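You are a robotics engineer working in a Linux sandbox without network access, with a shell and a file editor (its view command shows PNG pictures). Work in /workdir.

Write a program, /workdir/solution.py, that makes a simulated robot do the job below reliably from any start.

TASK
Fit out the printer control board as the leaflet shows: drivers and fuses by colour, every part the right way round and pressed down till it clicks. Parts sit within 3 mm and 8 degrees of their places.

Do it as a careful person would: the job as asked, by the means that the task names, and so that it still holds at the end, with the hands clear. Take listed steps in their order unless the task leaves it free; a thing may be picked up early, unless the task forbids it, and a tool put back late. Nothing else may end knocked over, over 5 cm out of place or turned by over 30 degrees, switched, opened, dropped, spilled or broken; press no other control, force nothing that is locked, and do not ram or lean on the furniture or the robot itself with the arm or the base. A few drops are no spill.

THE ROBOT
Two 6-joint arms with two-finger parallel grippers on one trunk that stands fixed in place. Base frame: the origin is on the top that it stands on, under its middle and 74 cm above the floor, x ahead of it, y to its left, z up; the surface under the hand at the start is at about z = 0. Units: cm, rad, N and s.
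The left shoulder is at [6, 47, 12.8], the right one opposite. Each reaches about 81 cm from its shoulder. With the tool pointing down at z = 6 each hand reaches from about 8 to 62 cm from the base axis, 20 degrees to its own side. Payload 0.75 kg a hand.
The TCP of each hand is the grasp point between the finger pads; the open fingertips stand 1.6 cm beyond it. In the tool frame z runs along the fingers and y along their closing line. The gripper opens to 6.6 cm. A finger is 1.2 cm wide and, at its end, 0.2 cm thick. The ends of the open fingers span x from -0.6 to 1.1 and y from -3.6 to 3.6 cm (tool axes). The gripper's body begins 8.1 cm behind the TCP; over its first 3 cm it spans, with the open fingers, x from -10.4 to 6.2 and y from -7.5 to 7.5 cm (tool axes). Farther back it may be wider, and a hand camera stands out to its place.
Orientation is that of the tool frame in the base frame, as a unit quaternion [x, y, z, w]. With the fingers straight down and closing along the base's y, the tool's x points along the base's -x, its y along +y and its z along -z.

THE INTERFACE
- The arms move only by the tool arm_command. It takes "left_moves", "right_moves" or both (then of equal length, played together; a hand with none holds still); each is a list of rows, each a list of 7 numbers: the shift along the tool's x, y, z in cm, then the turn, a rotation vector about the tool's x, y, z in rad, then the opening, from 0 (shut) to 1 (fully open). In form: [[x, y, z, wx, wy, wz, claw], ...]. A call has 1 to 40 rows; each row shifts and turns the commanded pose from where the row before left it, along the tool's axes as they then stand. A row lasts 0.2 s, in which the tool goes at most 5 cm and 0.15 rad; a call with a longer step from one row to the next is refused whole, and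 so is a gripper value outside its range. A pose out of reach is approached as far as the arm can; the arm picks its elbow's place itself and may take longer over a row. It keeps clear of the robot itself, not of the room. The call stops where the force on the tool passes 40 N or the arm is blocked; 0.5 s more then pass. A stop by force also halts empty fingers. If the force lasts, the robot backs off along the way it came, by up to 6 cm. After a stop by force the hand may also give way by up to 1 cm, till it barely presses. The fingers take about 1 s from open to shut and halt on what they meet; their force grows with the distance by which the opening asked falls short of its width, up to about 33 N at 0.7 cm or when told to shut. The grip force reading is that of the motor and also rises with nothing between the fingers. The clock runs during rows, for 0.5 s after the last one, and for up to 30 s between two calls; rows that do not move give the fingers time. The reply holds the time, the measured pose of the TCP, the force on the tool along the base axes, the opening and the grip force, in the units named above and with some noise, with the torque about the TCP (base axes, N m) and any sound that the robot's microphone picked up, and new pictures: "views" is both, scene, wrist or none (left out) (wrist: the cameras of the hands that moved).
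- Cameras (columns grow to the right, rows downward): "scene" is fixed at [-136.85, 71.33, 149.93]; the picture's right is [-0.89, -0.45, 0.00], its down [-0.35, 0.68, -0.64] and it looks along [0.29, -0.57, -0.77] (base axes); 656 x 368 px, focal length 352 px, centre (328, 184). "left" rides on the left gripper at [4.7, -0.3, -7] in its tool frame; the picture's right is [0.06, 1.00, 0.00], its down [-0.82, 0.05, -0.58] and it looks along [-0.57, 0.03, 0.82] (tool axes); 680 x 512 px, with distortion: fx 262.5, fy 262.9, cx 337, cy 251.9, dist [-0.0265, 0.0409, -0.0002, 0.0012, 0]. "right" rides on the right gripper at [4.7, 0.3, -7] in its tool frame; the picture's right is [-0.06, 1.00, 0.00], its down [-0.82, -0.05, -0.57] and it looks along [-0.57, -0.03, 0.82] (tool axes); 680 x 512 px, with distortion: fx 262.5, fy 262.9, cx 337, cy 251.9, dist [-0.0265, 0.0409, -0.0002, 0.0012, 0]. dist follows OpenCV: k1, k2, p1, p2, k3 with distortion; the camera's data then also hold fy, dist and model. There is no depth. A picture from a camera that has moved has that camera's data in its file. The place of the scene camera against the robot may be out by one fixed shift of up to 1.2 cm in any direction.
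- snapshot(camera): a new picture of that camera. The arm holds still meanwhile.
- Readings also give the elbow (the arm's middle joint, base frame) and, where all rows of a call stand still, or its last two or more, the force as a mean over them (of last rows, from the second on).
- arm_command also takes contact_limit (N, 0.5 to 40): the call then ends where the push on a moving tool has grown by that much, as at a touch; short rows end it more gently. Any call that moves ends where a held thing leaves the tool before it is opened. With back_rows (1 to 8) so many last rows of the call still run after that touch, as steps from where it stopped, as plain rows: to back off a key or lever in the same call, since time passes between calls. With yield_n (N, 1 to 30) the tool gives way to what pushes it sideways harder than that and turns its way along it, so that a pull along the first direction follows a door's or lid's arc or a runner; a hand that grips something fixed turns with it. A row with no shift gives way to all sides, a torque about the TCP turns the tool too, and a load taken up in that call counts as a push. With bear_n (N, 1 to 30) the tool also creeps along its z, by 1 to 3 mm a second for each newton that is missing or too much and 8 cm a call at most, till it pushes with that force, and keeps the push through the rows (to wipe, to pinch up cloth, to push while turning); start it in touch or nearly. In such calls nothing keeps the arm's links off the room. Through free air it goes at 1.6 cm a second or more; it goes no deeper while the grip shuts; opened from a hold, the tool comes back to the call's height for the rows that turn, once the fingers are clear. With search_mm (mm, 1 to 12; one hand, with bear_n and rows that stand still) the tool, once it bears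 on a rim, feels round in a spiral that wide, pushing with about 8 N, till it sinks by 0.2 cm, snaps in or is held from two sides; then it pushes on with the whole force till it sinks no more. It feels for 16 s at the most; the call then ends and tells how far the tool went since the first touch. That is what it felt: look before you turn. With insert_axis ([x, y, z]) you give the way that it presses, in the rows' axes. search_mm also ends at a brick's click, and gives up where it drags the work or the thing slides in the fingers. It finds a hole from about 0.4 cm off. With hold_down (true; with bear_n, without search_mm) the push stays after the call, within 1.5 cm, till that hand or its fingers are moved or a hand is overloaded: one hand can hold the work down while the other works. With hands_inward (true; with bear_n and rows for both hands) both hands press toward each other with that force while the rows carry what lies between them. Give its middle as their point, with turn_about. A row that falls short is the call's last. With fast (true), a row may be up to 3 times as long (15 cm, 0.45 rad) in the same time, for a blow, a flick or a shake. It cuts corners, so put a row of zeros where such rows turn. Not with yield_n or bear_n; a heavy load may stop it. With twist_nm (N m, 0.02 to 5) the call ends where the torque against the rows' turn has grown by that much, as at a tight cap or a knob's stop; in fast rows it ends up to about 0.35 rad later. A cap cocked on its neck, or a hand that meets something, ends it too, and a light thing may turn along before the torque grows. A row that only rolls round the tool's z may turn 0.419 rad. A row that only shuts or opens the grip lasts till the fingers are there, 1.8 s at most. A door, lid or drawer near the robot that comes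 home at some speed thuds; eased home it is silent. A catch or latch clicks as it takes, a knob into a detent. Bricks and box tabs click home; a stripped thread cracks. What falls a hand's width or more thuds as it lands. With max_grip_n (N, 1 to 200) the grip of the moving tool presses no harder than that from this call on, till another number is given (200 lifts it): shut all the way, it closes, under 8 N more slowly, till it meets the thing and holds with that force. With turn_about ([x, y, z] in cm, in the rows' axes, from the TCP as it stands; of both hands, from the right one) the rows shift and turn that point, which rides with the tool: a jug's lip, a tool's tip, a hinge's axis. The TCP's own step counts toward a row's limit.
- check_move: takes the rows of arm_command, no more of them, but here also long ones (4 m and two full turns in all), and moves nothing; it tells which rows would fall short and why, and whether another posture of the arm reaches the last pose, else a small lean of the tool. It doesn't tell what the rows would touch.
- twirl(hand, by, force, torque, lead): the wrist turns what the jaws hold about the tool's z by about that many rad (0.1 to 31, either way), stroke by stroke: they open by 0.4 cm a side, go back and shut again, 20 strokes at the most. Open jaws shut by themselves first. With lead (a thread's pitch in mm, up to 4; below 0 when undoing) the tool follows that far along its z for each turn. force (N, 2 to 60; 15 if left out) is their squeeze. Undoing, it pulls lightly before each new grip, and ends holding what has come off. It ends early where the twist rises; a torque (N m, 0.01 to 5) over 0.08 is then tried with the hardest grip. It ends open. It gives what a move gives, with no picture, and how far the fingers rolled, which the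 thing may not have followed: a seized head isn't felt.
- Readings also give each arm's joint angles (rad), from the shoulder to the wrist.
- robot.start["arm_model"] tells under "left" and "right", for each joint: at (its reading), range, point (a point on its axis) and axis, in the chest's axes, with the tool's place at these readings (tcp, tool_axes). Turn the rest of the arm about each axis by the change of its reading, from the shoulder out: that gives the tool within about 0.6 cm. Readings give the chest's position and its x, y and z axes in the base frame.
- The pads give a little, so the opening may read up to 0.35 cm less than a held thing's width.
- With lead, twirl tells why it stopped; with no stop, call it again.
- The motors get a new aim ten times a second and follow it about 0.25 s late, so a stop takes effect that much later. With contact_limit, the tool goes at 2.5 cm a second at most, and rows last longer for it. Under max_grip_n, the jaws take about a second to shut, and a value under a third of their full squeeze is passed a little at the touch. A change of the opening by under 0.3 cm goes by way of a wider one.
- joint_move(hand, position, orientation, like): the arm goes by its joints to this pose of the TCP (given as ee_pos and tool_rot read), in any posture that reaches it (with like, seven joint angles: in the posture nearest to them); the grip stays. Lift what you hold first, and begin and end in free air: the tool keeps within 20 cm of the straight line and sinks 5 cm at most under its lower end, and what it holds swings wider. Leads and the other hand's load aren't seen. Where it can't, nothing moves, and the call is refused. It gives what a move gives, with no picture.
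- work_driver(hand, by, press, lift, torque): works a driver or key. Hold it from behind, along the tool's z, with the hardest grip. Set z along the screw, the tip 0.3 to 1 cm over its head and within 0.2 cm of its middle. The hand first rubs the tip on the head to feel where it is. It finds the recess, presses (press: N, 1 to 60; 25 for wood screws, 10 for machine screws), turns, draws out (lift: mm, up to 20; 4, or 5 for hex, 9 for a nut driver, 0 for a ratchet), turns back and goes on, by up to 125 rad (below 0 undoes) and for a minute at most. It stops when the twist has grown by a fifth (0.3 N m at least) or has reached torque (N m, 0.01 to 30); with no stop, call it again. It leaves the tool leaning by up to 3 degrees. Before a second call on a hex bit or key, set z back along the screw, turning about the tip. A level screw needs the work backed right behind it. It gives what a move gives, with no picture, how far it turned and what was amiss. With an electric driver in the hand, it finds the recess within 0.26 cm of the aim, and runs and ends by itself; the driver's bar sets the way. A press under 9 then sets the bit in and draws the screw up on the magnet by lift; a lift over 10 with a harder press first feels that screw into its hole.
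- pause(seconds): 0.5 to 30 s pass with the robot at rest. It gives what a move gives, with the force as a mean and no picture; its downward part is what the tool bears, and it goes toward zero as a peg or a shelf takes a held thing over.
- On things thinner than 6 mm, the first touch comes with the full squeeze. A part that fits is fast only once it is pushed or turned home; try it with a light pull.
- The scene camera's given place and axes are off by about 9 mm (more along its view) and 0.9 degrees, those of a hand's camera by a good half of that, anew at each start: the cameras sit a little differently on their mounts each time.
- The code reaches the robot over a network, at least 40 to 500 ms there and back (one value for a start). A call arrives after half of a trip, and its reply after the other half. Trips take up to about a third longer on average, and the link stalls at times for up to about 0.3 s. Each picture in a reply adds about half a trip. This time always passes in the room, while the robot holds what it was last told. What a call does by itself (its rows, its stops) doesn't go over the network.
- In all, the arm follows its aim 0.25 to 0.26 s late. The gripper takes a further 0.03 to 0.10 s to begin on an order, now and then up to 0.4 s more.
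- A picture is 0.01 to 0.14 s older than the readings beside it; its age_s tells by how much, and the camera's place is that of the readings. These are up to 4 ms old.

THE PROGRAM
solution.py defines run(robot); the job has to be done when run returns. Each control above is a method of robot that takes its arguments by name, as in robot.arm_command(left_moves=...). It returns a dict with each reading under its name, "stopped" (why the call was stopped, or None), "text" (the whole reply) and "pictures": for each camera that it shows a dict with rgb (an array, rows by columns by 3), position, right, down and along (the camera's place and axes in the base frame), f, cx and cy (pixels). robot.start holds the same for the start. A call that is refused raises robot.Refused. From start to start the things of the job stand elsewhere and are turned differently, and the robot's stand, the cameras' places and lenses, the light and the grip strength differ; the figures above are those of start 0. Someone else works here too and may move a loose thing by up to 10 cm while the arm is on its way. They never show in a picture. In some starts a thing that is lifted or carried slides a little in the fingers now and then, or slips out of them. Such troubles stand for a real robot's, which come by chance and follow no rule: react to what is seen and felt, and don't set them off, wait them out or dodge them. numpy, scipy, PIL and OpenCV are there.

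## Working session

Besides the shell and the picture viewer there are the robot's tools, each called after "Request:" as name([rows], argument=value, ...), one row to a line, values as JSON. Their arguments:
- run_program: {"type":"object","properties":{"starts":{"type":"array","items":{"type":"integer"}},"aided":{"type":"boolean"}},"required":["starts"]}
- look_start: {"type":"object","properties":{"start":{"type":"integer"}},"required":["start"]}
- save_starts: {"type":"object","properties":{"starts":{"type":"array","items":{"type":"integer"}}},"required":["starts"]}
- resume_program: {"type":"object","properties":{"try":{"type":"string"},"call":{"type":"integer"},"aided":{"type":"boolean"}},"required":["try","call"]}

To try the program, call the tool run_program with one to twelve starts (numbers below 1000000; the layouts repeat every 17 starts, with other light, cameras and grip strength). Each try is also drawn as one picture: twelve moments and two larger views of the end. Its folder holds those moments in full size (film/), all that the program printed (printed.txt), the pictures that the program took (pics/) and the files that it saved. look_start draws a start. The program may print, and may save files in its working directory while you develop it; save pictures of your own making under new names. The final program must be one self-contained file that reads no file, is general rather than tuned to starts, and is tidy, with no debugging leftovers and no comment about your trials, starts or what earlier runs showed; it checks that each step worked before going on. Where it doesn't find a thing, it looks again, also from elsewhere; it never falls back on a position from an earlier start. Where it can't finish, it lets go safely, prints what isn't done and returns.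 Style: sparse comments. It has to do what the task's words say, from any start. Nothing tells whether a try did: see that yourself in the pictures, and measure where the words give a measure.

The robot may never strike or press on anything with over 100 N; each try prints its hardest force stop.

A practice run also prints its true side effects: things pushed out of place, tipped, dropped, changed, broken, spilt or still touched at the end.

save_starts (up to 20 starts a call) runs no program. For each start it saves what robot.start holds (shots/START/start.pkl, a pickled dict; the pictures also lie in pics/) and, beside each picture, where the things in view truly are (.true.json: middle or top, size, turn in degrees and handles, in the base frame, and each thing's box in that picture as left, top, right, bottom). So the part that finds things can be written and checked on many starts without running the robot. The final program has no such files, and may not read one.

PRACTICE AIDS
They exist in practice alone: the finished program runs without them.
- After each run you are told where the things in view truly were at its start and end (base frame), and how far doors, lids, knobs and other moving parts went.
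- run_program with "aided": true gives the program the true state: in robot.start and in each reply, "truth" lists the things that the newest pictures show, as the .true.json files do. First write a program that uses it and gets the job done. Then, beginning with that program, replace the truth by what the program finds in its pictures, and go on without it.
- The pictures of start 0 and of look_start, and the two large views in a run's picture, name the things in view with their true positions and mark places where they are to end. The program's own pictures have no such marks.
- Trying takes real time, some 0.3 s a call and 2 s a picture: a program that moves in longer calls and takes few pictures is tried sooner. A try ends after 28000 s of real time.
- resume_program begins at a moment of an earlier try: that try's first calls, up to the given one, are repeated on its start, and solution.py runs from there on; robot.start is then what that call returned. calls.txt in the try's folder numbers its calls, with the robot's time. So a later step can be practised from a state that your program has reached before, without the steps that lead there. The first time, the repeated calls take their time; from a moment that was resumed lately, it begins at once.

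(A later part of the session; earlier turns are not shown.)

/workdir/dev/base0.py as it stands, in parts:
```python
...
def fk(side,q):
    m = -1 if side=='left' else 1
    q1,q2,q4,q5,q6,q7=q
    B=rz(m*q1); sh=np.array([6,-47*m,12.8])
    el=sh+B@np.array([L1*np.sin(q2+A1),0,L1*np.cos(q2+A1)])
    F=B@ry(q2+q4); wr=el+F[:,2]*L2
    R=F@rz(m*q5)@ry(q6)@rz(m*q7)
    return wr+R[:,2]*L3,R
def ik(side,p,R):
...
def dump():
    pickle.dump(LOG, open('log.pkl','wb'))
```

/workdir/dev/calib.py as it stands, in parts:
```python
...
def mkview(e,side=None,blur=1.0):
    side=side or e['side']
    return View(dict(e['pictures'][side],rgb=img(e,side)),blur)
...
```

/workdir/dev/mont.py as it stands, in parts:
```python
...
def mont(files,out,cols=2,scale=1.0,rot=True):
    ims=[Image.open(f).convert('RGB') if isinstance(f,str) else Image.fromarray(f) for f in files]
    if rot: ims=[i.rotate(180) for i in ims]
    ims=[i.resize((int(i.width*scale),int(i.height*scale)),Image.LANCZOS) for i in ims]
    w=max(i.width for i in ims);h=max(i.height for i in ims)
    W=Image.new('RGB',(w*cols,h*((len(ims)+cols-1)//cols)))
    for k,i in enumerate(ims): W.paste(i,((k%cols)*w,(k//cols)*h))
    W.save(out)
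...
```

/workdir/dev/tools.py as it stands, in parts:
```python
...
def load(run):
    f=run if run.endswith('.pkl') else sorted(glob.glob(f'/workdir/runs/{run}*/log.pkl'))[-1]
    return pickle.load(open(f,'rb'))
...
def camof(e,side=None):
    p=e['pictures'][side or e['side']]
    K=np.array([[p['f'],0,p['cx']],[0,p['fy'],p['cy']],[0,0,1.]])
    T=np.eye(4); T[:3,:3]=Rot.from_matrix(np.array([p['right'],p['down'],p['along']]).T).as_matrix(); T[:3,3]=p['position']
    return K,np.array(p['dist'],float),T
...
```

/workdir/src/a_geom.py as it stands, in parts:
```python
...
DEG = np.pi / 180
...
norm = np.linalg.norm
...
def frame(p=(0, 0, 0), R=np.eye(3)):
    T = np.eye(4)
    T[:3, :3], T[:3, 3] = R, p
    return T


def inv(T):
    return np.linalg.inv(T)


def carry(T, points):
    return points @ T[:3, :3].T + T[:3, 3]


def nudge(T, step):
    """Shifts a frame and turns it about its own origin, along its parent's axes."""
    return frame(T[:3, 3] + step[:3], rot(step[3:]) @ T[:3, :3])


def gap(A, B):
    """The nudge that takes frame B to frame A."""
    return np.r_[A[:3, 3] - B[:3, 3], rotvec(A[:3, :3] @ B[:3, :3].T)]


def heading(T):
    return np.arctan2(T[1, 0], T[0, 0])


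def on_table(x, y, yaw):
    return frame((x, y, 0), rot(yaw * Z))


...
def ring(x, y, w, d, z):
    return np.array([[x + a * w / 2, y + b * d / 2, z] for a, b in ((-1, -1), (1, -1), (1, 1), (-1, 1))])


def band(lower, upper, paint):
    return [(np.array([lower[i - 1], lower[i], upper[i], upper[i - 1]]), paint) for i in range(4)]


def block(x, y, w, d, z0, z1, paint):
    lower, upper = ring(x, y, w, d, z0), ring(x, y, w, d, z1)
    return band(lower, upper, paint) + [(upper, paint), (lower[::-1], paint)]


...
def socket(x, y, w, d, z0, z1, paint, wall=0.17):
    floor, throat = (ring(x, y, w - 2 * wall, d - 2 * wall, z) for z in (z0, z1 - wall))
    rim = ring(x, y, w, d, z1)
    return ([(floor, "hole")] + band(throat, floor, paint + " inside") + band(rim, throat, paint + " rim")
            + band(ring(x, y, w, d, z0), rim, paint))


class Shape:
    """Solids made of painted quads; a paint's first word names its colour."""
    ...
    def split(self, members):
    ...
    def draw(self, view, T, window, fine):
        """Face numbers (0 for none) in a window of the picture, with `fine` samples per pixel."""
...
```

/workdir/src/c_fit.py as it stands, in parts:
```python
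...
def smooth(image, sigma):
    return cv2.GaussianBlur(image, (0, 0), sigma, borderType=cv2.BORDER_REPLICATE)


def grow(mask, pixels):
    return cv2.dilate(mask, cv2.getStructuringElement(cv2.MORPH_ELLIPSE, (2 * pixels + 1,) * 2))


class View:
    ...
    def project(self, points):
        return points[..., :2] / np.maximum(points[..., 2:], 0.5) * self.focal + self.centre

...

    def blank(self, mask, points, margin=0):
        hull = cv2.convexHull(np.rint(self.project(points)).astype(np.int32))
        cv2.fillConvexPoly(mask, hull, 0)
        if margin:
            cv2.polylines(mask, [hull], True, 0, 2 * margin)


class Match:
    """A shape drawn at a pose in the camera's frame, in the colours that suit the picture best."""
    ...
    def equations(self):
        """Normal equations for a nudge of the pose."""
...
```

```bash
cd /workdir; cat > src/b_models.py <<'E'
from a_geom import *

# ---------------------------------------------------------------- colours, with the mat scaled to MAT

MAT = np.array([140, 160, 150], np.float32)
# hue and its range in degrees, least and most saturation, least and most brightness
COLOURS = {
    "pink": (342, 7, 0.2, 0.55, 70, 280), "red": (2, 5, 0.33, 1, 45, 270), "orange": (25, 5, 0.55, 1, 70, 280),
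    "brown": (26, 6, 0.2, 0.8, 35, 170), "yellow": (51, 5, 0.45, 1, 55, 280), "green": (132, 5, 0.35, 0.8, 55, 230),
    "teal": (180, 5, 0.42, 0.85, 45, 220), "blue": (218, 7, 0.38, 1, 35, 230), "purple": (262, 9, 0.3, 0.75, 45, 220),
    "gold": (42, 10, 0.3, 0.9, 40, 260), "white": (0, 180, 0, 0.08, 75, 290), "metal": (0, 180, 0, 0.14, 45, 290),
    "black": (0, 180, 0, 0.2, 0, 75), "grey": (215, 30, 0.04, 0.22, 20, 135), "hole": (0, 180, 0, 1, 0, 110),
}


def nearest_shade(rgb, limits):
    """For rows of pixels, the nearest colours within the limits of a named colour."""
    hue, spread, pale, deep, dark, light = np.array(limits, np.float32).T
    h, s, v = cv2.split(cv2.cvtColor(np.maximum(rgb, 0.01, dtype=np.float32), cv2.COLOR_RGB2HSV))
    off = (h - hue + 180) % 360 - 180
    kept = np.clip(off, -spread, spread)
    saturation = np.clip(s * np.cos((off - kept) * DEG), pale, deep)
    value = np.clip(v * (2 - s) / (2 - saturation), dark, light)
    return cv2.cvtColor(cv2.merge([(hue + kept) % 360, saturation, value]), cv2.COLOR_HSV2RGB)


def likeness(rgb, colour):
    miss = ((rgb - nearest_shade(rgb, COLOURS[colour])) ** 2).sum(2)
    high, low = rgb.max(2), rgb.min(2)
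    if COLOURS[colour][2] < 0.1:
        return np.exp(-miss / 72)
    return np.exp(-miss / (2 * (2.5 + 0.06 * (high - low)) ** 2)) * np.clip((high - low - 10) / 12, 0, 1)


# ---------------------------------------------------------------- the board (x right, y back, z from the table)

PCB = 1.4
DRIVER_X = {"purple": -7.5, "red": -4.2, "yellow": -0.9, "pink": 2.4}
FUSE_X = {"brown": 0.6, "red": 3.1, "blue": 5.6}


def board_socket(x, y, w, d, height, paint, wall=0.18):
    return socket(x, y, w, d, PCB, PCB + height, paint, wall)


SOCKETS = {
    **{f"{colour} driver": Shape([board_socket(x + dx, 3.4, 0.48, 2.28, 0.6, paint, 0.125)
                                  for dx, paint in ((-0.635, "white"), (0.635, colour))])
       for colour, x in DRIVER_X.items()},
    **{f"{colour} fuse": Shape([board_socket(x, -3.8, 0.615, 1.95, 0.67, colour)]) for colour, x in FUSE_X.items()},
    "radio": Shape([board_socket(7.2, 3.6, 1.44, 0.86, 0.6, "yellow")]),
    "wide plug": Shape([board_socket(-7.2, -4, 3.26, 1.16, 0.8, "green")]),
    "narrow plug": Shape([board_socket(-2.8, -4, 1.78, 1.16, 0.8, "green")]),
    "relay": Shape([board_socket(8.4, -3.6, 1.32, 1.81, 0.72, "orange")]),
    "stick": Shape([board_socket(-7.6, -0.2, 1.64, 0.86, 1.0, "metal")]),
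    "card": Shape([board_socket(7.0, 0, 2.87, 0.58, 1.2, "metal")]),
}
CHIPS = [Shape([block(-1, -0.3, 1.6, 1.6, PCB, PCB + 0.1, "black")])] + [
    Shape([block(x + dx, -0.85, 0.62, 0.69, PCB, PCB + 0.19, "black") for dx in (0, 1)]) for x in (-4.9, 2.95)]
E
cat > dev/track.py <<'E'
from calib import *
from b_models import *
import time,glob
G=pickle.load(open('/workdir/data/tables.pkl','rb'))
def finger_pts(w,s):
    P=[]
    for z,x0,x1,y0,y1 in((1.6,-.35,.85,0,.15),(-3.9,-2.2,2.7,.5,2.7),(-5.5,-2.4,2.9,.6,2.9)):
        P+=[[x,s*(w/2+y),z] for x in(x0,x1) for y in(y0,y1)]
    return np.array(P)
def toolof(e,side=None):
    side=side or e['side']; return frame(e[side+'_ee_pos'],Rot.from_quat(e[side+'_tool_rot']).as_matrix())
def view_of(e,n,blur=.9):
    v=mkview(e,blur=blur); v.rgb*=MAT/G[n,e['side']].astype(np.float32)
    v.read=camof(e)[2]; M=inv(v.read)@toolof(e); v.clear=v.inside.copy()
    for s in(-1,1): v.blank(v.clear,carry(M,finger_pts(e[e['side']+'_width'],s)),14)
    return v
def marks():
    out=[]
    for s in SOCKETS.values():
        for solid,b in zip(s.solids,s.boxes):
            c=solid[-1][1]
            if COLOURS[c][2]>.1: out.append((c,[*b.mean(0)[:2],b[1,2]-.2]))
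    return out
def coarse(v,xs,ys,yaws):
    mk=marks(); small=cv2.resize(v.rgb,None,fx=.5,fy=.5,interpolation=cv2.INTER_AREA)
    sig=.4*131/(v.read[2,3]-2)
    maps={c:np.pad(np.sqrt(smooth(likeness(small,c)*v.clear[::2,::2],sig)),1) for c in {c for c,_ in mk}}
    x,y,a=[g.ravel() for g in np.meshgrid(xs,ys,yaws)]; sc=0; W=inv(v.read)
    for c,(px,py,pz) in mk:
        P=np.c_[x+px*np.cos(a)-py*np.sin(a),y+px*np.sin(a)+py*np.cos(a),0*x+pz]
        u=np.clip(np.rint(v.project(carry(W,P))/2+.75),0,(341,257)).astype(int)
        sc=sc+np.minimum(maps[c][u[:,1],u[:,0]],.6)
    k=sc.argmax(); return on_table(x[k],y[k],a[k]),sc[k]
ITEMS=list(SOCKETS.values())+CHIPS
def track(v,T,stages=(2.5,2.5,1.5,1.5,0,0,0)):
    T0=T; P=np.diag(1/np.array([1,1,1,.06,.06,.06])**2)
    for so in stages:
        H=np.zeros((6,6));g=np.zeros(6);n=0
        for s in ITEMS:
            m=Match(v,s,T,v.clear,so)
            if m.seen>.3: a,b=m.equations(); H+=a;g+=b;n+=1
        d=np.linalg.solve(H+P,g*1.3+P@gap(T0,T)); T=nudge(T,d)
    return T,H,n,d
if __name__=='__main__':
    out={}
    for f in sorted(glob.glob('/workdir/data/00[567]*.pkl'))[int(sys.argv[1])::2]:
        L=load(f); n=f.split('start')[1][:-4]; B=None; res=[]
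        order=[i for i,e in enumerate(L) if e['tag'] in('board','claw','step','rand')]+[i for i,e in enumerate(L) if e['tag']=='survey' and abs(e['cp'][1])<21]
        for i in order:
            e=L[i]; v=view_of(e,n)
            if B is None: B,sc=coarse(v,np.arange(18,38,.4),np.arange(-16,6,.4),np.arange(-115,-65,2)*DEG)
            r=np.arange(-3.5,3.5,.2); Bi,sc=coarse(v,B[0,3]+r,B[1,3]+r,heading(B)+np.arange(-9,9,1)*DEG)
            T,H,k,d=track(v,inv(v.read)@Bi)
            res.append(dict(i=i,T=T,H=H,k=k,sc=sc,d=d,read=v.read,tool=toolof(e),e={a:b for a,b in e.items() if a not in('pictures','truth','text')}))
        print(f[-16:],B[:2,3],heading(B)/DEG,' '.join('%d/%.1f'%(r['k'],r['sc']) for r in res[:20]),flush=True)
        out[f.split('/')[-1][:-4]]=(B,res)
    pickle.dump(out,open(f'/workdir/data/track{sys.argv[1]}.pkl','wb'))
E
time (./py dev/track.py 0 & ./py dev/track.py 1; wait)
```

```text
a/005_start1.pkl [23.2 -4. ] -87.0 6/3.0 13/4.6 12/4.0 12/4.4 6/3.0 11/5.0 12/4.5 8/3.5 12/3.6 10/4.0 0/0.0 3/1.8 7/1.8 14/4.8 10/3.0 12/4.2 10/3.0 0/0.0
a/005_start0.pkl [28.8 -8. ] -85.0 13/4.2 13/4.1 16/5.8 9/3.5 14/5.4 11/4.6 14/4.6 11/4.1 11/3.3 15/5.8 1/0.0 6/2.2 3/0.6 8/2.5 16/6.6 12/5.4 16/6.6 5/0.0
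a/005_start3.pkl [24.  -7.6] -89.0 7/3.0 9/3.5 12/3.9 12/3.6 5/3.0 12/4.7 9/3.5 10/3.5 8/2.6 14/4.7 0/0.0 2/1.2 4/1.7 12/4.2 10/3.0 14/5.4 8/3.0 0/0.0
a/005_start2.pkl [24.4 -3.2] -87.0 7/3.0 11/4.2 12/3.9 12/4.1 6/3.0 11/4.9 12/4.7 10/3.9 11/3.6 8/4.0 0/0.0 4/1.8 5/2.4 14/4.9 13/3.0 13/4.5 9/3.0 0/0.0
a/005_start5.pkl [28.8 -4.4] -93.0 15/5.6 10/3.8 16/5.8 12/5.0 13/5.1 13/4.6 16/5.9 11/4.7 14/4.2 15/5.7 3/0.0 8/3.0 4/2.2 10/4.4 16/6.6 9/4.0 16/6.6 5/1.4
a/005_start4.pkl [28.8 -2.8] -91.0 14/5.4 11/3.9 15/5.0 13/4.7 15/5.3 12/4.4 16/5.9 12/5.0 15/4.1 15/5.7 3/0.0 9/3.6 5/2.9 12/4.7 16/6.5 6/3.4 16/6.6 5/1.0
/006_start11.pkl [23.2 -3.2] -89.0 10/4.1 5/3.0 10/3.3 12/4.1 13/5.4 8/3.0 12/4.3 10/3.9 12/3.4 12/4.1 6/2.6 4/1.8 14/5.3 16/6.3 5/2.2 8/3.5 14/5.4 11/3.9
/006_start10.pkl [22.8 -4. ] -91.0 9/4.2 7/2.8 10/3.0 12/3.7 11/5.0 5/2.6 12/3.8 13/3.9 13/3.3 8/3.2 6/2.2 6/1.7 14/5.3 16/6.4 8/0.6 6/2.3 15/5.2 15/5.3
/006_start13.pkl [21.6 -4. ] -89.0 10/4.4 5/3.0 9/3.0 12/3.6 13/5.9 8/3.0 13/4.3 11/4.5 11/3.5 11/4.1 6/2.0 4/1.3 16/5.9 16/6.4 4/1.6 10/4.3 14/4.8 12/4.5
/006_start12.pkl [25.2 -2.8] -91.0 10/4.1 10/2.9 10/3.0 11/4.2 11/5.1 5/3.0 12/4.3 11/3.9 11/3.5 11/3.5 6/2.3 8/2.5 12/4.8 15/5.4 8/2.6 8/3.4 14/4.8 11/4.1
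/006_start14.pkl [22.8 -4.4] -89.0 9/4.2 5/3.0 10/3.5 12/4.6 11/5.4 5/3.0 12/4.1 10/3.8 12/3.2 7/3.4 8/3.0 6/1.9 14/5.2 16/6.3 4/1.1 7/3.0 15/5.4 15/5.5
/006_start15.pkl [28.4 -2.8] -89.0 16/5.6 15/5.6 16/5.5 12/4.9 16/6.1 14/5.2 16/5.5 11/4.9 14/3.7 15/5.2 13/5.1 9/3.6 10/4.2 12/4.4 12/3.9 11/4.7 8/3.6 4/1.6
/006_start16.pkl [22.  -5.2] -87.0 9/4.1 5/3.0 9/3.1 12/4.0 11/5.2 8/3.0 11/4.1 10/3.9 11/3.4 11/3.6 6/2.0 4/1.3 16/6.4 16/6.1 5/2.0 8/3.0 13/4.9 13/4.9
/006_start17.pkl [29.2 -7.2] -89.0 16/6.0 12/4.2 16/5.4 10/3.5 16/6.6 15/5.1 14/4.4 11/3.9 11/3.4 15/5.9 15/5.7 11/4.2 9/3.6 14/4.8 10/3.7 13/5.4 12/5.6 5/2.4
a/006_start6.pkl [29.2 -8.4] -89.0 16/6.0 12/4.2 16/5.1 10/3.8 16/6.6 14/4.8 12/4.4 12/3.8 9/3.2 15/5.8 16/6.2 13/4.4 8/3.5 15/5.6 10/4.1 13/5.2 12/4.8 5/2.0
a/006_start7.pkl [24.8 -4. ] -89.0 10/4.2 9/3.0 12/4.1 12/4.4 10/4.8 8/2.7 11/3.3 12/3.7 12/2.9 10/3.4 9/3.1 6/2.4 13/4.9 16/6.2 11/0.9 6/1.6 14/4.8 13/4.4
a/006_start9.pkl [23.6 -5.2] -93.0 9/4.1 8/3.0 10/3.0 12/4.3 11/5.4 7/2.9 12/4.0 10/3.8 9/3.2 10/3.5 7/2.6 4/1.8 14/5.1 16/6.2 6/2.4 8/3.1 13/5.4 10/3.6
a/006_start8.pkl [25.2 -2. ] -93.0 11/4.0 10/3.0 12/3.2 11/4.2 12/5.4 7/3.0 12/4.4 11/4.0 11/3.5 11/4.2 8/2.5 6/2.0 14/4.4 15/5.0 8/2.5 8/3.7 14/5.4 10/3.5
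a/007_start8.pkl [23.6 -4.4] -95.0 16/6.6 16/6.6 16/6.6 16/6.6 16/6.6 16/6.6 15/3.2 15/3.2 15/3.3 15/3.2 15/3.0 10/3.0 10/3.0 10/3.0 10/3.0 10/3.0 10/3.0 10/3.0 10/2.9 10/2.9
real	1m3.632s
user	1m37.450s
sys	0m0.207s
```

```bash
cd /workdir; cat > dev/armfit.py <<'E'
from track import *
from base0 import fk,ik
D={**pickle.load(open('/workdir/data/track0.pkl','rb')),**pickle.load(open('/workdir/data/track1.pkl','rb'))}
def FK(side,q): p,R=fk(side,q); return frame(p,R)
def jac(side,q):
    T=FK(side,q); return np.array([gap(FK(side,q+1e-5*d),T)/1e-5 for d in np.eye(6)]).T
def good(r): return r['k']>=8 and r['sc']>2.8 and np.abs(r['d'][:3]).max()<.05
if __name__=='__main__':
    B,res=D['007_start8']
    for side in('right','left'):
        rs=[r for r in res if r['e']['side']==side and r['e']['tag'] in('step','rand')]
        E=[];prev=None
        for r in rs:
            M=inv(r['tool'])@r['read']; true=B@inv(r['T'])@inv(M)
            q=ik(side,r['tool'][:3,3],r['tool'][:3,:3]); qc=ik(side,r['e']['cp'],r['e']['cR'])
            tip=frame((.25,0,1.6))
            e=gap(true@tip,r['tool']@tip); E.append(e)
            print(r['e']['tag'],(r['e']['cp']-rs[0]['e']['cp']).round(2),(r['tool'][:3,3]-rs[0]['tool'][:3,3]).round(2),'|',((e-E[0])*[10,10,10,57,57,57]).round(1),((qc-q)*1e3).round(0))
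        print(np.std(E,0)*[10,10,10,57,57,57],np.mean(E,0)*[10,10,10,57,57,57])
E
./py dev/armfit.py | sed 's/  */ /g' | awk 'NR<=49 || NR>=97'
```

```text
step [0. 0. 0.] [0. 0. 0.] | [0. 0. 0. 0. 0. 0.] [-1. 11. 4. 3. -7. -0.]
step [0. 0. 0.] [-0.01 -0.02 -0.11] | [ 0.2 -2. 1.8 1.4 -0. 0.2] [-1. 11. -1. 2. -1. 0.]
step [0. 0. 0.] [-0.02 -0.05 -0.18] | [-2.7 -0.1 0.8 0.2 -0.8 1.1] [-1. 10. -2. 3. -1. -0.]
step [0.1 0. 0. ] [ 0. -0.06 -0.3 ] | [-3.2 0.6 1.4 -0.1 -1.7 2. ] [-2. 9. -3. 2. -0. -1.]
step [0.2 0. 0. ] [ 0.14 -0.12 -0.31] | [-1.1 -1.3 1.4 0. 0.7 3.4] [-1. 10. -5. 2. 1. 1.]
step [0.4 0. 0. ] [ 0.36 -0.22 -0.39] | [11.8 -2.7 1.5 -0.2 -1. -2.8] [ 0. 10. -9. 3. 2. -1.]
step [0.6 0. 0. ] [ 0.51 -0.19 -0.37] | [13.1 -2.9 0.8 0.6 -1.2 -1.6] [-1. 9. -7. 4. -1. -3.]
step [1. 0. 0.] [ 0.94 -0.19 -0.38] | [ 5.9 -2.7 2. 0. -7.1 -5.6] [-1. 9. -6. 4. -1. -0.]
step [0.9 0. 0. ] [ 0.96 -0.16 -0.37] | [ 5.5 -2.6 2.2 -0.1 -8. -5.8] [ 1. 7. -3. 3. -0. 3.]
step [0.8 0. 0. ] [ 0.97 -0.15 -0.37] | [12.1 -3.3 1.1 0.9 -3.1 -1.8] [ 3. 5. -0. 3. -2. 4.]
step [0.6 0. 0. ] [ 0.89 -0.12 -0.4 ] | [11.9 -3. 0.1 2. -3.9 -1. ] [ 5. 2. 4. 3. -3. 6.]
step [0.4 0. 0. ] [ 0.68 -0.07 -0.42] | [12.1 -3.3 1.2 1. -3.3 -1.9] [ 5. -1. 9. 2. -7. 4.]
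step [0. 0. 0.] [ 0.22 -0.11 -0.68] | [12.2 -4.5 0.6 1. -1.6 -2.8] [ 4. -8. 11. 2. -12. 6.]
step [0. 0.1 0. ] [ 0.22 -0.11 -0.68] | [11.8 -4.4 0.7 0.8 -2.2 -2.9] [ 6. -3. 4. 1. -7. 7.]
step [0. 0.2 0. ] [ 0.09 -0.05 -0.68] | [ 4.1 -2.4 -0. 0.5 2.1 6.9] [ 4. -0. -1. 1. -5. 5.]
step [0. 0.4 0. ] [ 0.16 0.17 -0.43] | [13.1 -2.9 0.8 0.8 -1.5 -1.8] [ 4. 6. -2. 2. -2. 6.]
step [0. 0.6 0. ] [ 0.22 0.33 -0.33] | [13.4 -2.1 1.6 -0.3 -1. -2.3] [ 5. 9. -4. 3. -1. 6.]
step [0. 1. 0.] [ 0.18 0.72 -0.29] | [14. -2.5 -0.1 1.1 -2.6 -1. ] [ 5. 10. -5. 3. -1. 6.]
step [0. 0.9 0. ] [ 0.18 0.74 -0.28] | [12.6 -2.5 1.6 0.4 -5. -2.2] [ 4. 7. 1. 3. -4. 5.]
step [0. 0.8 0. ] [ 0.18 0.74 -0.31] | [12.4 -2.5 1.8 0.4 -5.2 -2.2] [ 3. 3. 6. 3. -5. 4.]
step [0. 0.6 0. ] [ 0.1 0.57 -0.61] | [12.1 -3.5 1.5 1.3 -5.4 -2. ] [ 1. -5. 8. 2. -7. 3.]
step [0. 0.4 0. ] [ 0.03 0.42 -0.83] | [14.1 -4.5 -0.1 0.9 -4.4 -3.3] [ -0. -10. 11. 2. -8. 1.]
step [0. 0. 0.] [-0.14 0.03 -1.29] | [-1.9 -0.4 0.4 1.5 -0.2 3. ] [ -4. -21. 12. 3. -10. -3.]
step [0. 0. 0.15] [-0.13 0.01 -1.21] | [-2.1 0.1 0.2 1.1 -0.5 3. ] [ -4. -19. 7. 4. -4. -3.]
step [0. 0. 0.3] [-0.12 0. -1.16] | [-3.7 0.1 2.2 0.2 -3.2 2. ] [ -4. -20. 5. 4. -1. -3.]
step [0. 0. 0.6] [-0.18 -0.12 -0.98] | [-2.6 0.5 0.7 -0.4 -1.2 1.8] [ -3. -21. 1. 2. -2. -2.]
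step [0. 0. 0.9] [-0.23 -0.2 -0.75] | [-1.1 -1. 3.9 0.3 -2.4 -0.3] [ -4. -19. -3. 3. -0. -2.]
step [0. 0. 1.5] [-0.26 -0.29 -0.24] | [-1. -1.4 3.1 1.1 -2.1 -0.1] [ -3. -18. -8. 2. 1. -1.]
step [0. 0. 1.35] [-0.25 -0.28 -0.21] | [-1. -1.2 3. 1.1 -2.1 -0.1] [ -3. -17. -4. 2. -5. -1.]
step [0. 0. 1.2] [-0.21 -0.24 -0.17] | [ 0.5 2.2 0.1 -0.5 0.3 -0. ] [ -2. -14. -3. 2. -5. -1.]
step [0. 0. 0.9] [-0.15 -0.14 -0.15] | [ 1.2 0.7 -0.5 0.7 1.8 -1. ] [ -2. -11. 4. 2. -10. -1.]
step [0. 0. 0.6] [-0.1 0.02 -0.13] | [ 0.4 -2.8 0.9 1.7 0. -1.1] [ -3. -7. 9. 2. -10. -1.]
step [0. 0. 0.] [-0.06 0.08 -0.37] | [-0.1 -1.9 1.7 1. -0.5 0.3] [-3. 0. 9. 2. -8. -1.]
rand [ 0.04 -0.05 0.22] [-0.02 0.03 -0.55] | [-3.2 0.2 1.8 0.1 -2. 2.1] [-1. -7. 6. -3. -3. -1.]
rand [ 0.46 0.33 -0.25] [ 0.33 0.15 -0.64] | [12.3 -3.3 0.9 1.2 -2.6 -1.4] [ -2. 11. -11. 3. 4. -2.]
rand [-0.81 -0.08 -0.44] [-0.76 -0.2 -1.85] | [-0.1 -1.5 1.9 1.3 -3.1 0.8] [ -0. -19. 4. 5. -2. -3.]
rand [ 0.14 0.36 -0.04] [-0.11 -0.2 -1.79] | [-2.2 1.9 0.5 1.2 -0.9 2.4] [ -1. -13. -17. 3. 2. -5.]
rand [ 0.32 0.03 -0.26] [ 0.14 -0.19 -1.15] | [13.7 -4.3 -0.2 0.5 1.6 -2.9] [ -2. 2. -12. 1. 6. -2.]
rand [-0.35 -0.07 -0.06] [-0.23 -0.25 -1.4 ] | [-2.1 0. 0.2 0.7 -0.5 2.1] [ 0. -17. 4. 10. -2. -7.]
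rand [-0.23 -0.05 0.27] [-0.22 -0.22 -0.99] | [ 0.9 -0.6 -1. 0.6 1.9 1.2] [ 0. -12. -2. 3. 2. -11.]
rand [0.47 0.27 0.09] [ 0.38 -0.04 -0.31] | [11.1 -4.5 1.7 2.3 -4. -1.4] [ -0. 18. -22. 4. 14. -9.]
rand [0.63 0.46 0.13] [ 0.63 0.23 -0.27] | [12.8 -3.1 0.9 0.8 -2.4 -2. ] [ 2. 11. -10. -0. 4. -4.]
rand [-0.45 0.14 0.15] [-0.48 0.06 -1.21] | [-0.3 -0.1 0.2 -0.4 -0.7 1. ] [ 1. -19. 6. -3. -4. 0.]
rand [-0.15 -0.41 0.61] [-0.36 -0.73 -1.05] | [-1.8 2. -0.8 -0.3 -1.5 1. ] [ -3. -14. -14. 4. 8. -2.]
rand [0.55 0.46 0.22] [ 0.43 0.3 -0.14] | [10.7 -2.6 2.4 -0.4 -4.5 -3.1] [ -0. 11. -10. -2. 3. -6.]
rand [ 0.35 -0.22 0.64] [ 0.19 -0.29 -0.68] | [11.8 -3.2 1.1 0.8 -2.9 -1.6] [ -1. -16. 3. -3. -4. -1.]
rand [0.02 0.7 0.07] [ 0.01 0.36 -0.24] | [ 0.2 -1.4 -0.2 0.8 -0.2 0.3] [ 1. 10. -6. 4. -7. 2.]
rand [-0.45 0.22 0.2 ] [-0.27 0.07 -1.2 ] | [-1.6 1.5 0. 1.2 0.1 2.9] [ 3. -19. 4. 4. -1. -6.]
[6.641 1.812 1.023 0.658 2.176 2.387] [-2.769 -0.361 1.892 -1.244 -0.83 -0.482]
rand [-0.45 0.22 0.2 ] [-0.28 0.51 -0.3 ] | [-2.4 1.2 4.5 -2.1 -5.5 -1.3] [ 3. 2. -9. 8. 1. -2.]
[4.458 1.08 1.257 1.317 2.379 2.072] [ -8.566 -27.524 -0.542 0.239 2.139 -5.48 ]
```

```bash
cd /workdir; cat >> dev/calib.py <<'E'
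def overlay(view,items,scale=2,crop=None,gain=1.2):
    im=np.clip(view.rgb*gain,0,255); im[view.clear==0]*=.6
    im=cv2.resize(im.astype(np.uint8),None,fx=scale,fy=scale,interpolation=cv2.INTER_CUBIC)
    for s,T in items:
        eye=-T[:3,3]@T[:3,:3]
        if carry(T,s.corners)[:,2].min()<1: continue
        for q in s.quads[s.normals@eye>s.offsets]:
            cv2.polylines(im,[np.rint(((view.project(carry(T,q))+.5)*scale-.5)*16).astype(np.int32)],True,(255,0,255),1,cv2.LINE_AA,4)
    if crop: im=im[int(crop[1]*scale):int(crop[3]*scale),int(crop[0]*scale):int(crop[2]*scale)]
    return im
E
cat > /tmp/a.py <<'E'
from armfit import *
B,res=D['007_start8'];L=load('data/007_start8.pkl')
rs=[r for r in res if r['e']['tag']=='step']
mont([overlay(view_of(L[r['i']],'8'),[(s,r['T']) for s in ITEMS],1.4,(0,0,680,300)) for r in (rs[0],rs[6],rs[40],rs[45])],'tmp/a.png',2)
E
./py /tmp/a.py
```

```text
(no output)
```

View /workdir/tmp/a.png

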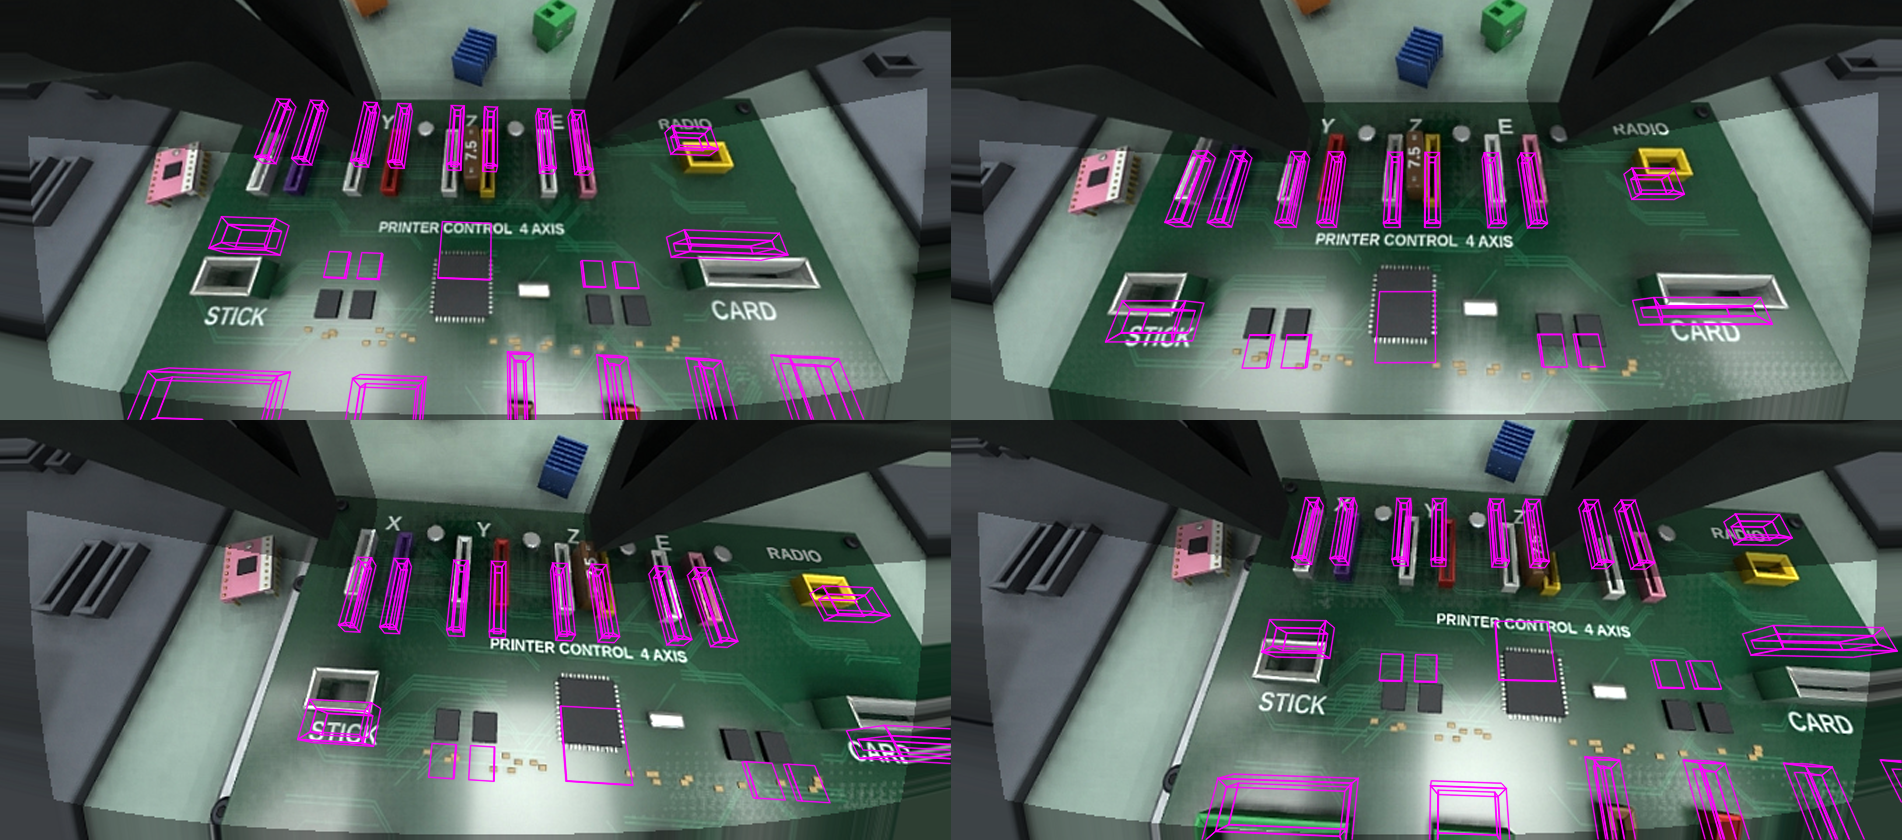

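```bash
cd /workdir; python - <<'E'
import re
s=open('src/a_geom.py').read()
s=s.replace('''    rim = ring(x, y, w, d, z1)
    return ([(floor, "hole")] + band(throat, floor, paint + " inside") + band(rim, throat, paint + " rim")
            + band(ring(x, y, w, d, z0), rim, paint))''','''    rim, side = ring(x, y, w, d, z1), "mirror" if paint == "metal" else paint
    return ([(floor, "mirror floor")] + band(throat, floor, "mirror inside") + band(rim, throat, paint + " rim")
            + band(ring(x, y, w, d, z0), rim, side))''')
open('src/a_geom.py','w').write(s)
s=open('src/b_models.py').read()
s=s.replace('"hole": (0, 180, 0, 1, 0, 110),','"hole": (0, 180, 0, 1, 0, 70),\n    "mirror": (0, 180, 0, 1, 0, 290),')
open('src/b_models.py','w').write(s)
s=open('src/c_fit.py').read()
s=s.replace('from a_geom import *','from b_models import *')
s=s.replace('''    def blank(self''','''    def patch(self, image, x0, y0, x1, y1):
        """A part of a picture or mask, filled with zeros beyond its edges."""
        shift = np.array([[1, 0, -x0], [0, 1, -y0]], float)
        return cv2.warpAffine(image, shift, (int(x1 - x0), int(y1 - y0)), flags=cv2.INTER_NEAREST)

    def blank(self''')
s+='''

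def slide(view, shape, T, reach):
    """Seeks a shape's colours near its drawn place: the shift in pixels, its covariance and the fit from 0 to 1."""
    window = view.window(carry(T, shape.corners), 4)
    if window is None:
        return None
    wide = np.array(window) + (-reach, -reach, reach, reach)
    rgb, clear = view.patch(view.rgb, *wide), view.patch(view.clear, *wide).astype(np.float32)
    groups = shape.group[shape.draw(view, T, window, 1)]
    score, seen = np.zeros((2, 2 * reach + 1, 2 * reach + 1), np.float32)
    for colour in set(shape.colours) - {"mirror", "hole", "gold"}:
        mask = np.array([False] + [c == colour for c in shape.colours], np.uint8)[groups]
        if mask.sum() > 0.1 * np.count_nonzero(groups):
            around = grow(mask, 4) * (groups == 0)
            template = mask - around * min(mask.sum() / (around.sum() + 1), 1)
            score += cv2.matchTemplate(likeness(rgb, colour) * clear, template.astype(np.float32), cv2.TM_CCORR)
            seen += cv2.matchTemplate(clear, mask.astype(np.float32), cv2.TM_CCORR)
    best = np.unravel_index(score.argmax(), score.shape)
    if score[best] < 8:
        return None
    weight = np.maximum(score / score[best] - 0.85, 0).ravel()
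    shifts = np.indices(score.shape)[::-1].reshape(2, -1) - reach
    spread = np.cov(shifts, aweights=weight, bias=True) + 0.5 * np.eye(2)
    return shifts @ weight / weight.sum(), spread, score[best] / seen[best]


def pull_in(view, shapes, T, prior, reach):
    """Moves a frame so that its shapes lie where their colours are; also tells how many of them agree."""
    points, pixels, scales = [], [], []
    for shape in shapes:
        found = slide(view, shape, T, reach)
        if found and found[2] > 0.2:
            points.append(shape.middle)
            pixels.append(view.project(carry(T, shape.middle)) + found[0])
            scales.append(np.linalg.cholesky(inv(found[1])).T)
    if len(points) < 2:
        return T, 0
    root = np.linalg.cholesky(prior).T

    def misses(step):
        return np.einsum("nij,nj->ni", scales, view.project(carry(nudge(T, step), np.array(points))) - pixels)

    step, weight = np.zeros(6), np.ones((len(points), 1))
    for width in (8, 4, 2, 1.5, 1.5):
        step = least_squares(lambda s: np.r_[(misses(s) * weight).ravel() / width, root @ s], step, method="lm").x
        weight = 1 / (1 + (misses(step) ** 2).sum(1, keepdims=True) / width ** 2)
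    return nudge(T, step), int((norm(misses(step), axis=1) < 2).sum())
'''
open('src/c_fit.py','w').write(s)
s=open('dev/track.py').read()
s=s.replace("np.minimum(maps[c][u[:,1],u[:,0]],.6)","maps[c][u[:,1],u[:,0]]")
s=s.replace("stages=(2.5,2.5,1.5,1.5,0,0,0)","stages=(1.2,0,0,0)")
s=s.replace("    for so in stages:","    T,k=pull_in(v,ITEMS,T,P,25); T,k=pull_in(v,ITEMS,T,P,6)\n    for so in stages:")
s=s.replace("return T,H,n,d","return T,H,k,d")
s=s.replace("'%d/%.1f'%(r['k'],r['sc'])","'%d'%r['k']")
open('dev/track.py','w').write(s)
E
time (./py dev/track.py 0 & ./py dev/track.py 1; wait);./py dev/armfit.py | sed 's/  */ /g' | awk 'NR<=49 || NR>=97'
```

```text
a/005_start1.pkl [23.6 -3.6] -91.0 5 9 9 8 4 8 8 7 6 6 0 5 5 13 8 11 9 0
a/005_start0.pkl [28.8 -8. ] -85.0 9 8 6 6 12 9 8 7 6 12 2 4 1 5 15 11 16 0
a/005_start3.pkl [24.4 -7.6] -89.0 4 6 7 8 4 8 6 6 6 9 0 1 3 11 9 13 8 0
a/005_start2.pkl [24.4 -2.8] -91.0 4 8 8 8 6 9 11 6 10 6 0 4 5 12 8 11 6 0
a/005_start5.pkl [28.8 -4.4] -95.0 9 7 9 7 9 8 11 10 9 9 2 5 2 9 15 8 14 3
a/005_start4.pkl [28.8 -2.8] -91.0 11 9 11 6 11 9 10 8 9 10 2 6 3 13 15 6 15 2
/006_start11.pkl [23.2 -3.2] -89.0 9 5 7 7 10 9 9 6 10 5 5 3 14 16 5 7 13 9
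/006_start10.pkl [23.2 -3.6] -95.0 9 6 6 6 9 3 6 4 5 8 4 4 14 14 2 5 14 15
/006_start13.pkl [22.4 -4. ] -91.0 8 6 6 9 10 6 6 5 8 7 2 3 16 15 2 8 11 12
/006_start12.pkl [25.2 -3.2] -89.0 8 8 6 7 10 5 10 7 10 8 5 6 11 14 5 7 11 12
/006_start14.pkl [22.8 -4.4] -89.0 8 6 8 7 9 5 7 4 6 3 6 4 14 16 2 5 15 15
/006_start15.pkl [28.4 -2.8] -89.0 16 11 6 8 13 12 7 8 7 11 12 7 10 11 11 10 7 2
/006_start16.pkl [22.4 -4.8] -91.0 8 5 5 7 10 7 9 8 9 5 3 2 16 15 3 7 13 13
/006_start17.pkl [29.2 -7.2] -87.0 13 11 7 9 13 10 9 6 7 13 14 9 9 12 7 11 10 4
a/006_start6.pkl [29.2 -8.4] -89.0 15 10 9 6 15 11 5 7 7 13 15 10 7 15 9 11 8 4
a/006_start7.pkl [24.8 -4. ] -89.0 8 8 6 5 9 4 6 6 6 5 7 4 13 14 1 4 11 12
a/006_start8.pkl [25.2 -2. ] -93.0 9 5 5 7 11 6 8 7 8 6 8 6 12 14 5 8 10 9
a/006_start9.pkl [23.6 -5.2] -93.0 8 6 7 8 10 4 9 8 5 6 5 3 15 14 6 6 12 10
a/007_start8.pkl [23.6 -4.4] -95.0 12 12 11 11 11 11 11 9 10 8 7 7 8 6 8 8 8 9 6 6
step [0. 0. 0.] [0. 0. 0.] | [0. 0. 0. 0. 0. 0.] [-1. 11. 4. 3. -7. -0.]
step [0. 0. 0.] [-0.01 -0.02 -0.11] | [-4.4 4.5 -4.2 -2.5 0.3 2.5] [-1. 11. -1. 2. -1. 0.]
step [0. 0. 0.] [-0.02 -0.05 -0.18] | [-0.5 1. -0.3 -0.3 0.2 -0.5] [-1. 10. -2. 3. -1. -0.]
step [0.1 0. 0. ] [ 0. -0.06 -0.3 ] | [-2.3 1.8 -2.4 -1.1 0.5 0.8] [-2. 9. -3. 2. -0. -1.]
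step [0.2 0. 0. ] [ 0.14 -0.12 -0.31] | [ 2.1 2.6 -4.3 -1.8 -3.7 -4.6] [-1. 10. -5. 2. 1. 1.]
step [0.4 0. 0. ] [ 0.36 -0.22 -0.39] | [ 2.9 2.7 -2.2 -2.5 -0.4 -5. ] [ 0. 10. -9. 3. 2. -1.]
step [0.6 0. 0. ] [ 0.51 -0.19 -0.37] | [ 1.8 1.3 -2.4 -1.5 -0.9 -5.4] [-1. 9. -7. 4. -1. -3.]
step [1. 0. 0.] [ 0.94 -0.19 -0.38] | [ 1.9 -0.1 -3. -0.8 0.4 -5.7] [-1. 9. -6. 4. -1. -0.]
step [0.9 0. 0. ] [ 0.96 -0.16 -0.37] | [ 2. -0.5 -3.4 -0.3 0.5 -4.4] [ 1. 7. -3. 3. -0. 3.]
step [0.8 0. 0. ] [ 0.97 -0.15 -0.37] | [ 2.1 -0.1 -2.9 -0.8 0.3 -4.6] [ 3. 5. -0. 3. -2. 4.]
step [0.6 0. 0. ] [ 0.89 -0.12 -0.4 ] | [ 1.5 -0.9 -3.5 0. 0.1 -4.8] [ 5. 2. 4. 3. -3. 6.]
step [0.4 0. 0. ] [ 0.68 -0.07 -0.42] | [ 1.8 0.2 -2.7 -1. -0.1 -4.4] [ 5. -1. 9. 2. -7. 4.]
step [0. 0. 0.] [ 0.22 -0.11 -0.68] | [ 2.5 2.3 -4.6 -1.2 -2.2 -5.6] [ 4. -8. 11. 2. -12. 6.]
step [0. 0.1 0. ] [ 0.22 -0.11 -0.68] | [ 4. 2.9 -4.7 -2.1 0. -5. ] [ 6. -3. 4. 1. -7. 7.]
step [0. 0.2 0. ] [ 0.09 -0.05 -0.68] | [ 2.5 2.4 -6.3 -1.1 -3.5 -4.4] [ 4. -0. -1. 1. -5. 5.]
step [0. 0.4 0. ] [ 0.16 0.17 -0.43] | [ 3.8 3.6 -4.8 -2.4 -1.2 -4.6] [ 4. 6. -2. 2. -2. 6.]
step [0. 0.6 0. ] [ 0.22 0.33 -0.33] | [ 2.1 1.4 -3.2 -1.4 -0.5 -3.3] [ 5. 9. -4. 3. -1. 6.]
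step [0. 1. 0.] [ 0.18 0.72 -0.29] | [ 2.6 1.8 -3.5 -1.5 -1.4 -5.7] [ 5. 10. -5. 3. -1. 6.]
step [0. 0.9 0. ] [ 0.18 0.74 -0.28] | [ 5.1 3.1 -8. -2.8 -0.2 -5.7] [ 4. 7. 1. 3. -4. 5.]
step [0. 0.8 0. ] [ 0.18 0.74 -0.31] | [ 4.2 4.6 -4. -3.2 -1.4 -5. ] [ 3. 3. 6. 3. -5. 4.]
step [0. 0.6 0. ] [ 0.1 0.57 -0.61] | [ 3.1 2.4 -5. -2.1 -3.6 -4.6] [ 1. -5. 8. 2. -7. 3.]
step [0. 0.4 0. ] [ 0.03 0.42 -0.83] | [ 3.7 3. -5.4 -1.7 -1.7 -4.4] [ -0. -10. 11. 2. -8. 1.]
step [0. 0. 0.] [-0.14 0.03 -1.29] | [-3.7 7.5 -2.6 -4.5 1.2 2.3] [ -4. -21. 12. 3. -10. -3.]
step [0. 0. 0.15] [-0.13 0.01 -1.21] | [-8.4 9.1 -3.3 -5.2 0.1 4.6] [ -4. -19. 7. 4. -4. -3.]
step [0. 0. 0.3] [-0.12 0. -1.16] | [-3.8 4. -5.2 -3.4 -2.7 1.9] [ -4. -20. 5. 4. -1. -3.]
step [0. 0. 0.6] [-0.18 -0.12 -0.98] | [-1.3 1.1 -0.1 -1.3 -2.3 -2.6] [ -3. -21. 1. 2. -2. -2.]
step [0. 0. 0.9] [-0.23 -0.2 -0.75] | [-0.8 1.7 -3.7 -1.6 -2.2 -1. ] [ -4. -19. -3. 3. -0. -2.]
step [0. 0. 1.5] [-0.26 -0.29 -0.24] | [-0.1 1.2 -2.2 -1.2 -2.4 -1.7] [ -3. -18. -8. 2. 1. -1.]
step [0. 0. 1.35] [-0.25 -0.28 -0.21] | [ 2.4 5.9 -2.2 -4.3 2.2 -3.9] [ -3. -17. -4. 2. -5. -1.]
step [0. 0. 1.2] [-0.21 -0.24 -0.17] | [ 2.5 4.6 -2.4 -2.5 2.5 -2.9] [ -2. -14. -3. 2. -5. -1.]
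step [0. 0. 0.9] [-0.15 -0.14 -0.15] | [ 1.2 6.3 -2.4 -4.5 1.5 -4.4] [ -2. -11. 4. 2. -10. -1.]
step [0. 0. 0.6] [-0.1 0.02 -0.13] | [ 1. 0.8 -3.4 0.3 -0.7 -1.6] [ -3. -7. 9. 2. -10. -1.]
step [0. 0. 0.] [-0.06 0.08 -0.37] | [-1.4 0.9 -1.6 0.4 -2.1 -0.1] [-3. 0. 9. 2. -8. -1.]
rand [ 0.04 -0.05 0.22] [-0.02 0.03 -0.55] | [-5.7 7.5 -4.7 -3.6 0.1 3.5] [-1. -7. 6. -3. -3. -1.]
rand [ 0.46 0.33 -0.25] [ 0.33 0.15 -0.64] | [ 3. 2.7 -4.3 -2.5 -1.2 -4.8] [ -2. 11. -11. 3. 4. -2.]
rand [-0.81 -0.08 -0.44] [-0.76 -0.2 -1.85] | [ 3.3 2.3 -2.4 -1.5 3.2 -4.8] [ -0. -19. 4. 5. -2. -3.]
rand [ 0.14 0.36 -0.04] [-0.11 -0.2 -1.79] | [ 1.6 0.1 -12.4 2.2 2.1 -1.5] [ -1. -13. -17. 3. 2. -5.]
rand [ 0.32 0.03 -0.26] [ 0.14 -0.19 -1.15] | [ 4. 2.2 -10.7 -3.6 1. -6.7] [ -2. 2. -12. 1. 6. -2.]
rand [-0.35 -0.07 -0.06] [-0.23 -0.25 -1.4 ] | [ 2. -0.2 -9. 1. 1.5 -1.6] [ 0. -17. 4. 10. -2. -7.]
rand [-0.23 -0.05 0.27] [-0.22 -0.22 -0.99] | [ 0.8 -0.5 -2.5 0.7 -0.2 -1.8] [ 0. -12. -2. 3. 2. -11.]
rand [0.47 0.27 0.09] [ 0.38 -0.04 -0.31] | [ 1.3 1.3 -2.5 -1.3 0.3 -3.3] [ -0. 18. -22. 4. 14. -9.]
rand [0.63 0.46 0.13] [ 0.63 0.23 -0.27] | [ 2.1 0.1 -3.1 -0.6 0.2 -5.6] [ 2. 11. -10. -0. 4. -4.]
rand [-0.45 0.14 0.15] [-0.48 0.06 -1.21] | [-1.1 5.2 -3.5 -1.9 1. 0.5] [ 1. -19. 6. -3. -4. 0.]
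rand [-0.15 -0.41 0.61] [-0.36 -0.73 -1.05] | [ 1. 1.5 -8.5 0.5 1.1 -2. ] [ -3. -14. -14. 4. 8. -2.]
rand [0.55 0.46 0.22] [ 0.43 0.3 -0.14] | [ 2.2 1.8 -4.2 -2.7 -3.1 -5. ] [ -0. 11. -10. -2. 3. -6.]
rand [ 0.35 -0.22 0.64] [ 0.19 -0.29 -0.68] | [ 0.9 0.7 -4.4 -0.8 -2.3 -6.3] [ -1. -16. 3. -3. -4. -1.]
rand [0.02 0.7 0.07] [ 0.01 0.36 -0.24] | [ 4.5 1.3 -9.7 -2.3 -2.5 -3.9] [ 1. 10. -6. 4. -7. 2.]
rand [-0.45 0.22 0.2 ] [-0.27 0.07 -1.2 ] | [-7.1 9.8 -4.5 -5.3 0.3 2.7] [ 3. -19. 4. 4. -1. -6.]
[2.959 2.476 2.533 1.598 1.644 2.856] [-0.907 -1.076 1.667 0.267 0.299 -0.051]
rand [-0.45 0.22 0.2 ] [-0.28 0.51 -0.3 ] | [2.2 0.2 1.8 1.2 0.5 0.2] [ 3. 2. -9. 8. 1. -2.]
[2.06 2.839 4.003 2.643 1.816 1.762] [ -5.97 -25.25 -1.307 -2.622 -0.657 -5.975]/workdir/src/c_fit.py:151: RuntimeWarning: divide by zero encountered in scalar divide
  return shifts @ weight / weight.sum(), spread, score[best] / seen[best]
/workdir/src/c_fit.py:151: RuntimeWarning: divide by zero encountered in scalar divide
  return shifts @ weight / weight.sum(), spread, score[best] / seen[best]

real	1m15.467s
user	1m57.454s
sys	0m0.313s
```

```bash
cd /workdir; sed -i 's/cv2.matchTemplate(likeness(rgb, colour) \* clear,/cv2.matchTemplate((likeness(rgb, colour) - 0.4) * clear,/; s/score\[best\] \/ seen\[best\]/score[best] \/ (seen[best] + 10)/' src/c_fit.py
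cat > /tmp/a.py <<'E'
from armfit import *
B,res=D['007_start8'];L=load('data/007_start8.pkl')
rs=[r for r in res if r['e']['tag']=='step']
ims=[]
for r in (rs[0],rs[6]):
    v=view_of(L[r['i']],'8');g=np.arange(-3.5,3.5,.2); Bi,sc=coarse(v,B[0,3]+g,B[1,3]+g,heading(B)+np.arange(-9,9,1)*DEG)
    T=inv(v.read)@Bi; P=np.diag(1/np.array([1,1,1,.06,.06,.06])**2)
    ims.append(overlay(v,[(s,T) for s in ITEMS],1,(0,0,680,260)))
    for k,s in zip(list(SOCKETS)+list('abc'),ITEMS):
        f=slide(v,s,T,25)
        if f and r is rs[0]: print(k,f[0],np.sqrt(np.diag(f[1])),f[2])
    T,k=pull_in(v,ITEMS,T,P,25);print(k); T,k=pull_in(v,ITEMS,T,P,6);print(k)
    ims.append(overlay(v,[(s,T) for s in ITEMS],1,(0,0,680,260)))
    ims.append((255*np.dstack([likeness(v.rgb,c) for c in (('white','black','pink') if r is rs[0] else ('red','yellow','purple'))])).astype(np.uint8)[:260])
mont(ims,'tmp/a.png',3)
E
./py /tmp/a.py
```

```text
purple driver [  0.    -17.515] [0.707 0.866] 8.986291
red driver [-0.906 24.556] [0.951 0.953] 16.826416
yellow driver [  2.193 -15.426] [0.81  1.393] 0.6919768
pink driver [ -1.174 -13.704] [0.802 1.372] 0.6500434
radio [-4.316 10.125] [3.453 1.72 ] 24.561255
stick [24.113 13.248] [1.464 4.763] 41.288544
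card [ -7.922 -20.182] [3.989 2.987] 71.36513
a [ -3.625 -23.169] [2.048 1.959] 29.736288
b [-8.031 24.166] [2.781 0.996] 31.263887
c [-10.796 -15.112] [5.92  2.077] 88.012375
2
4
2
2
```

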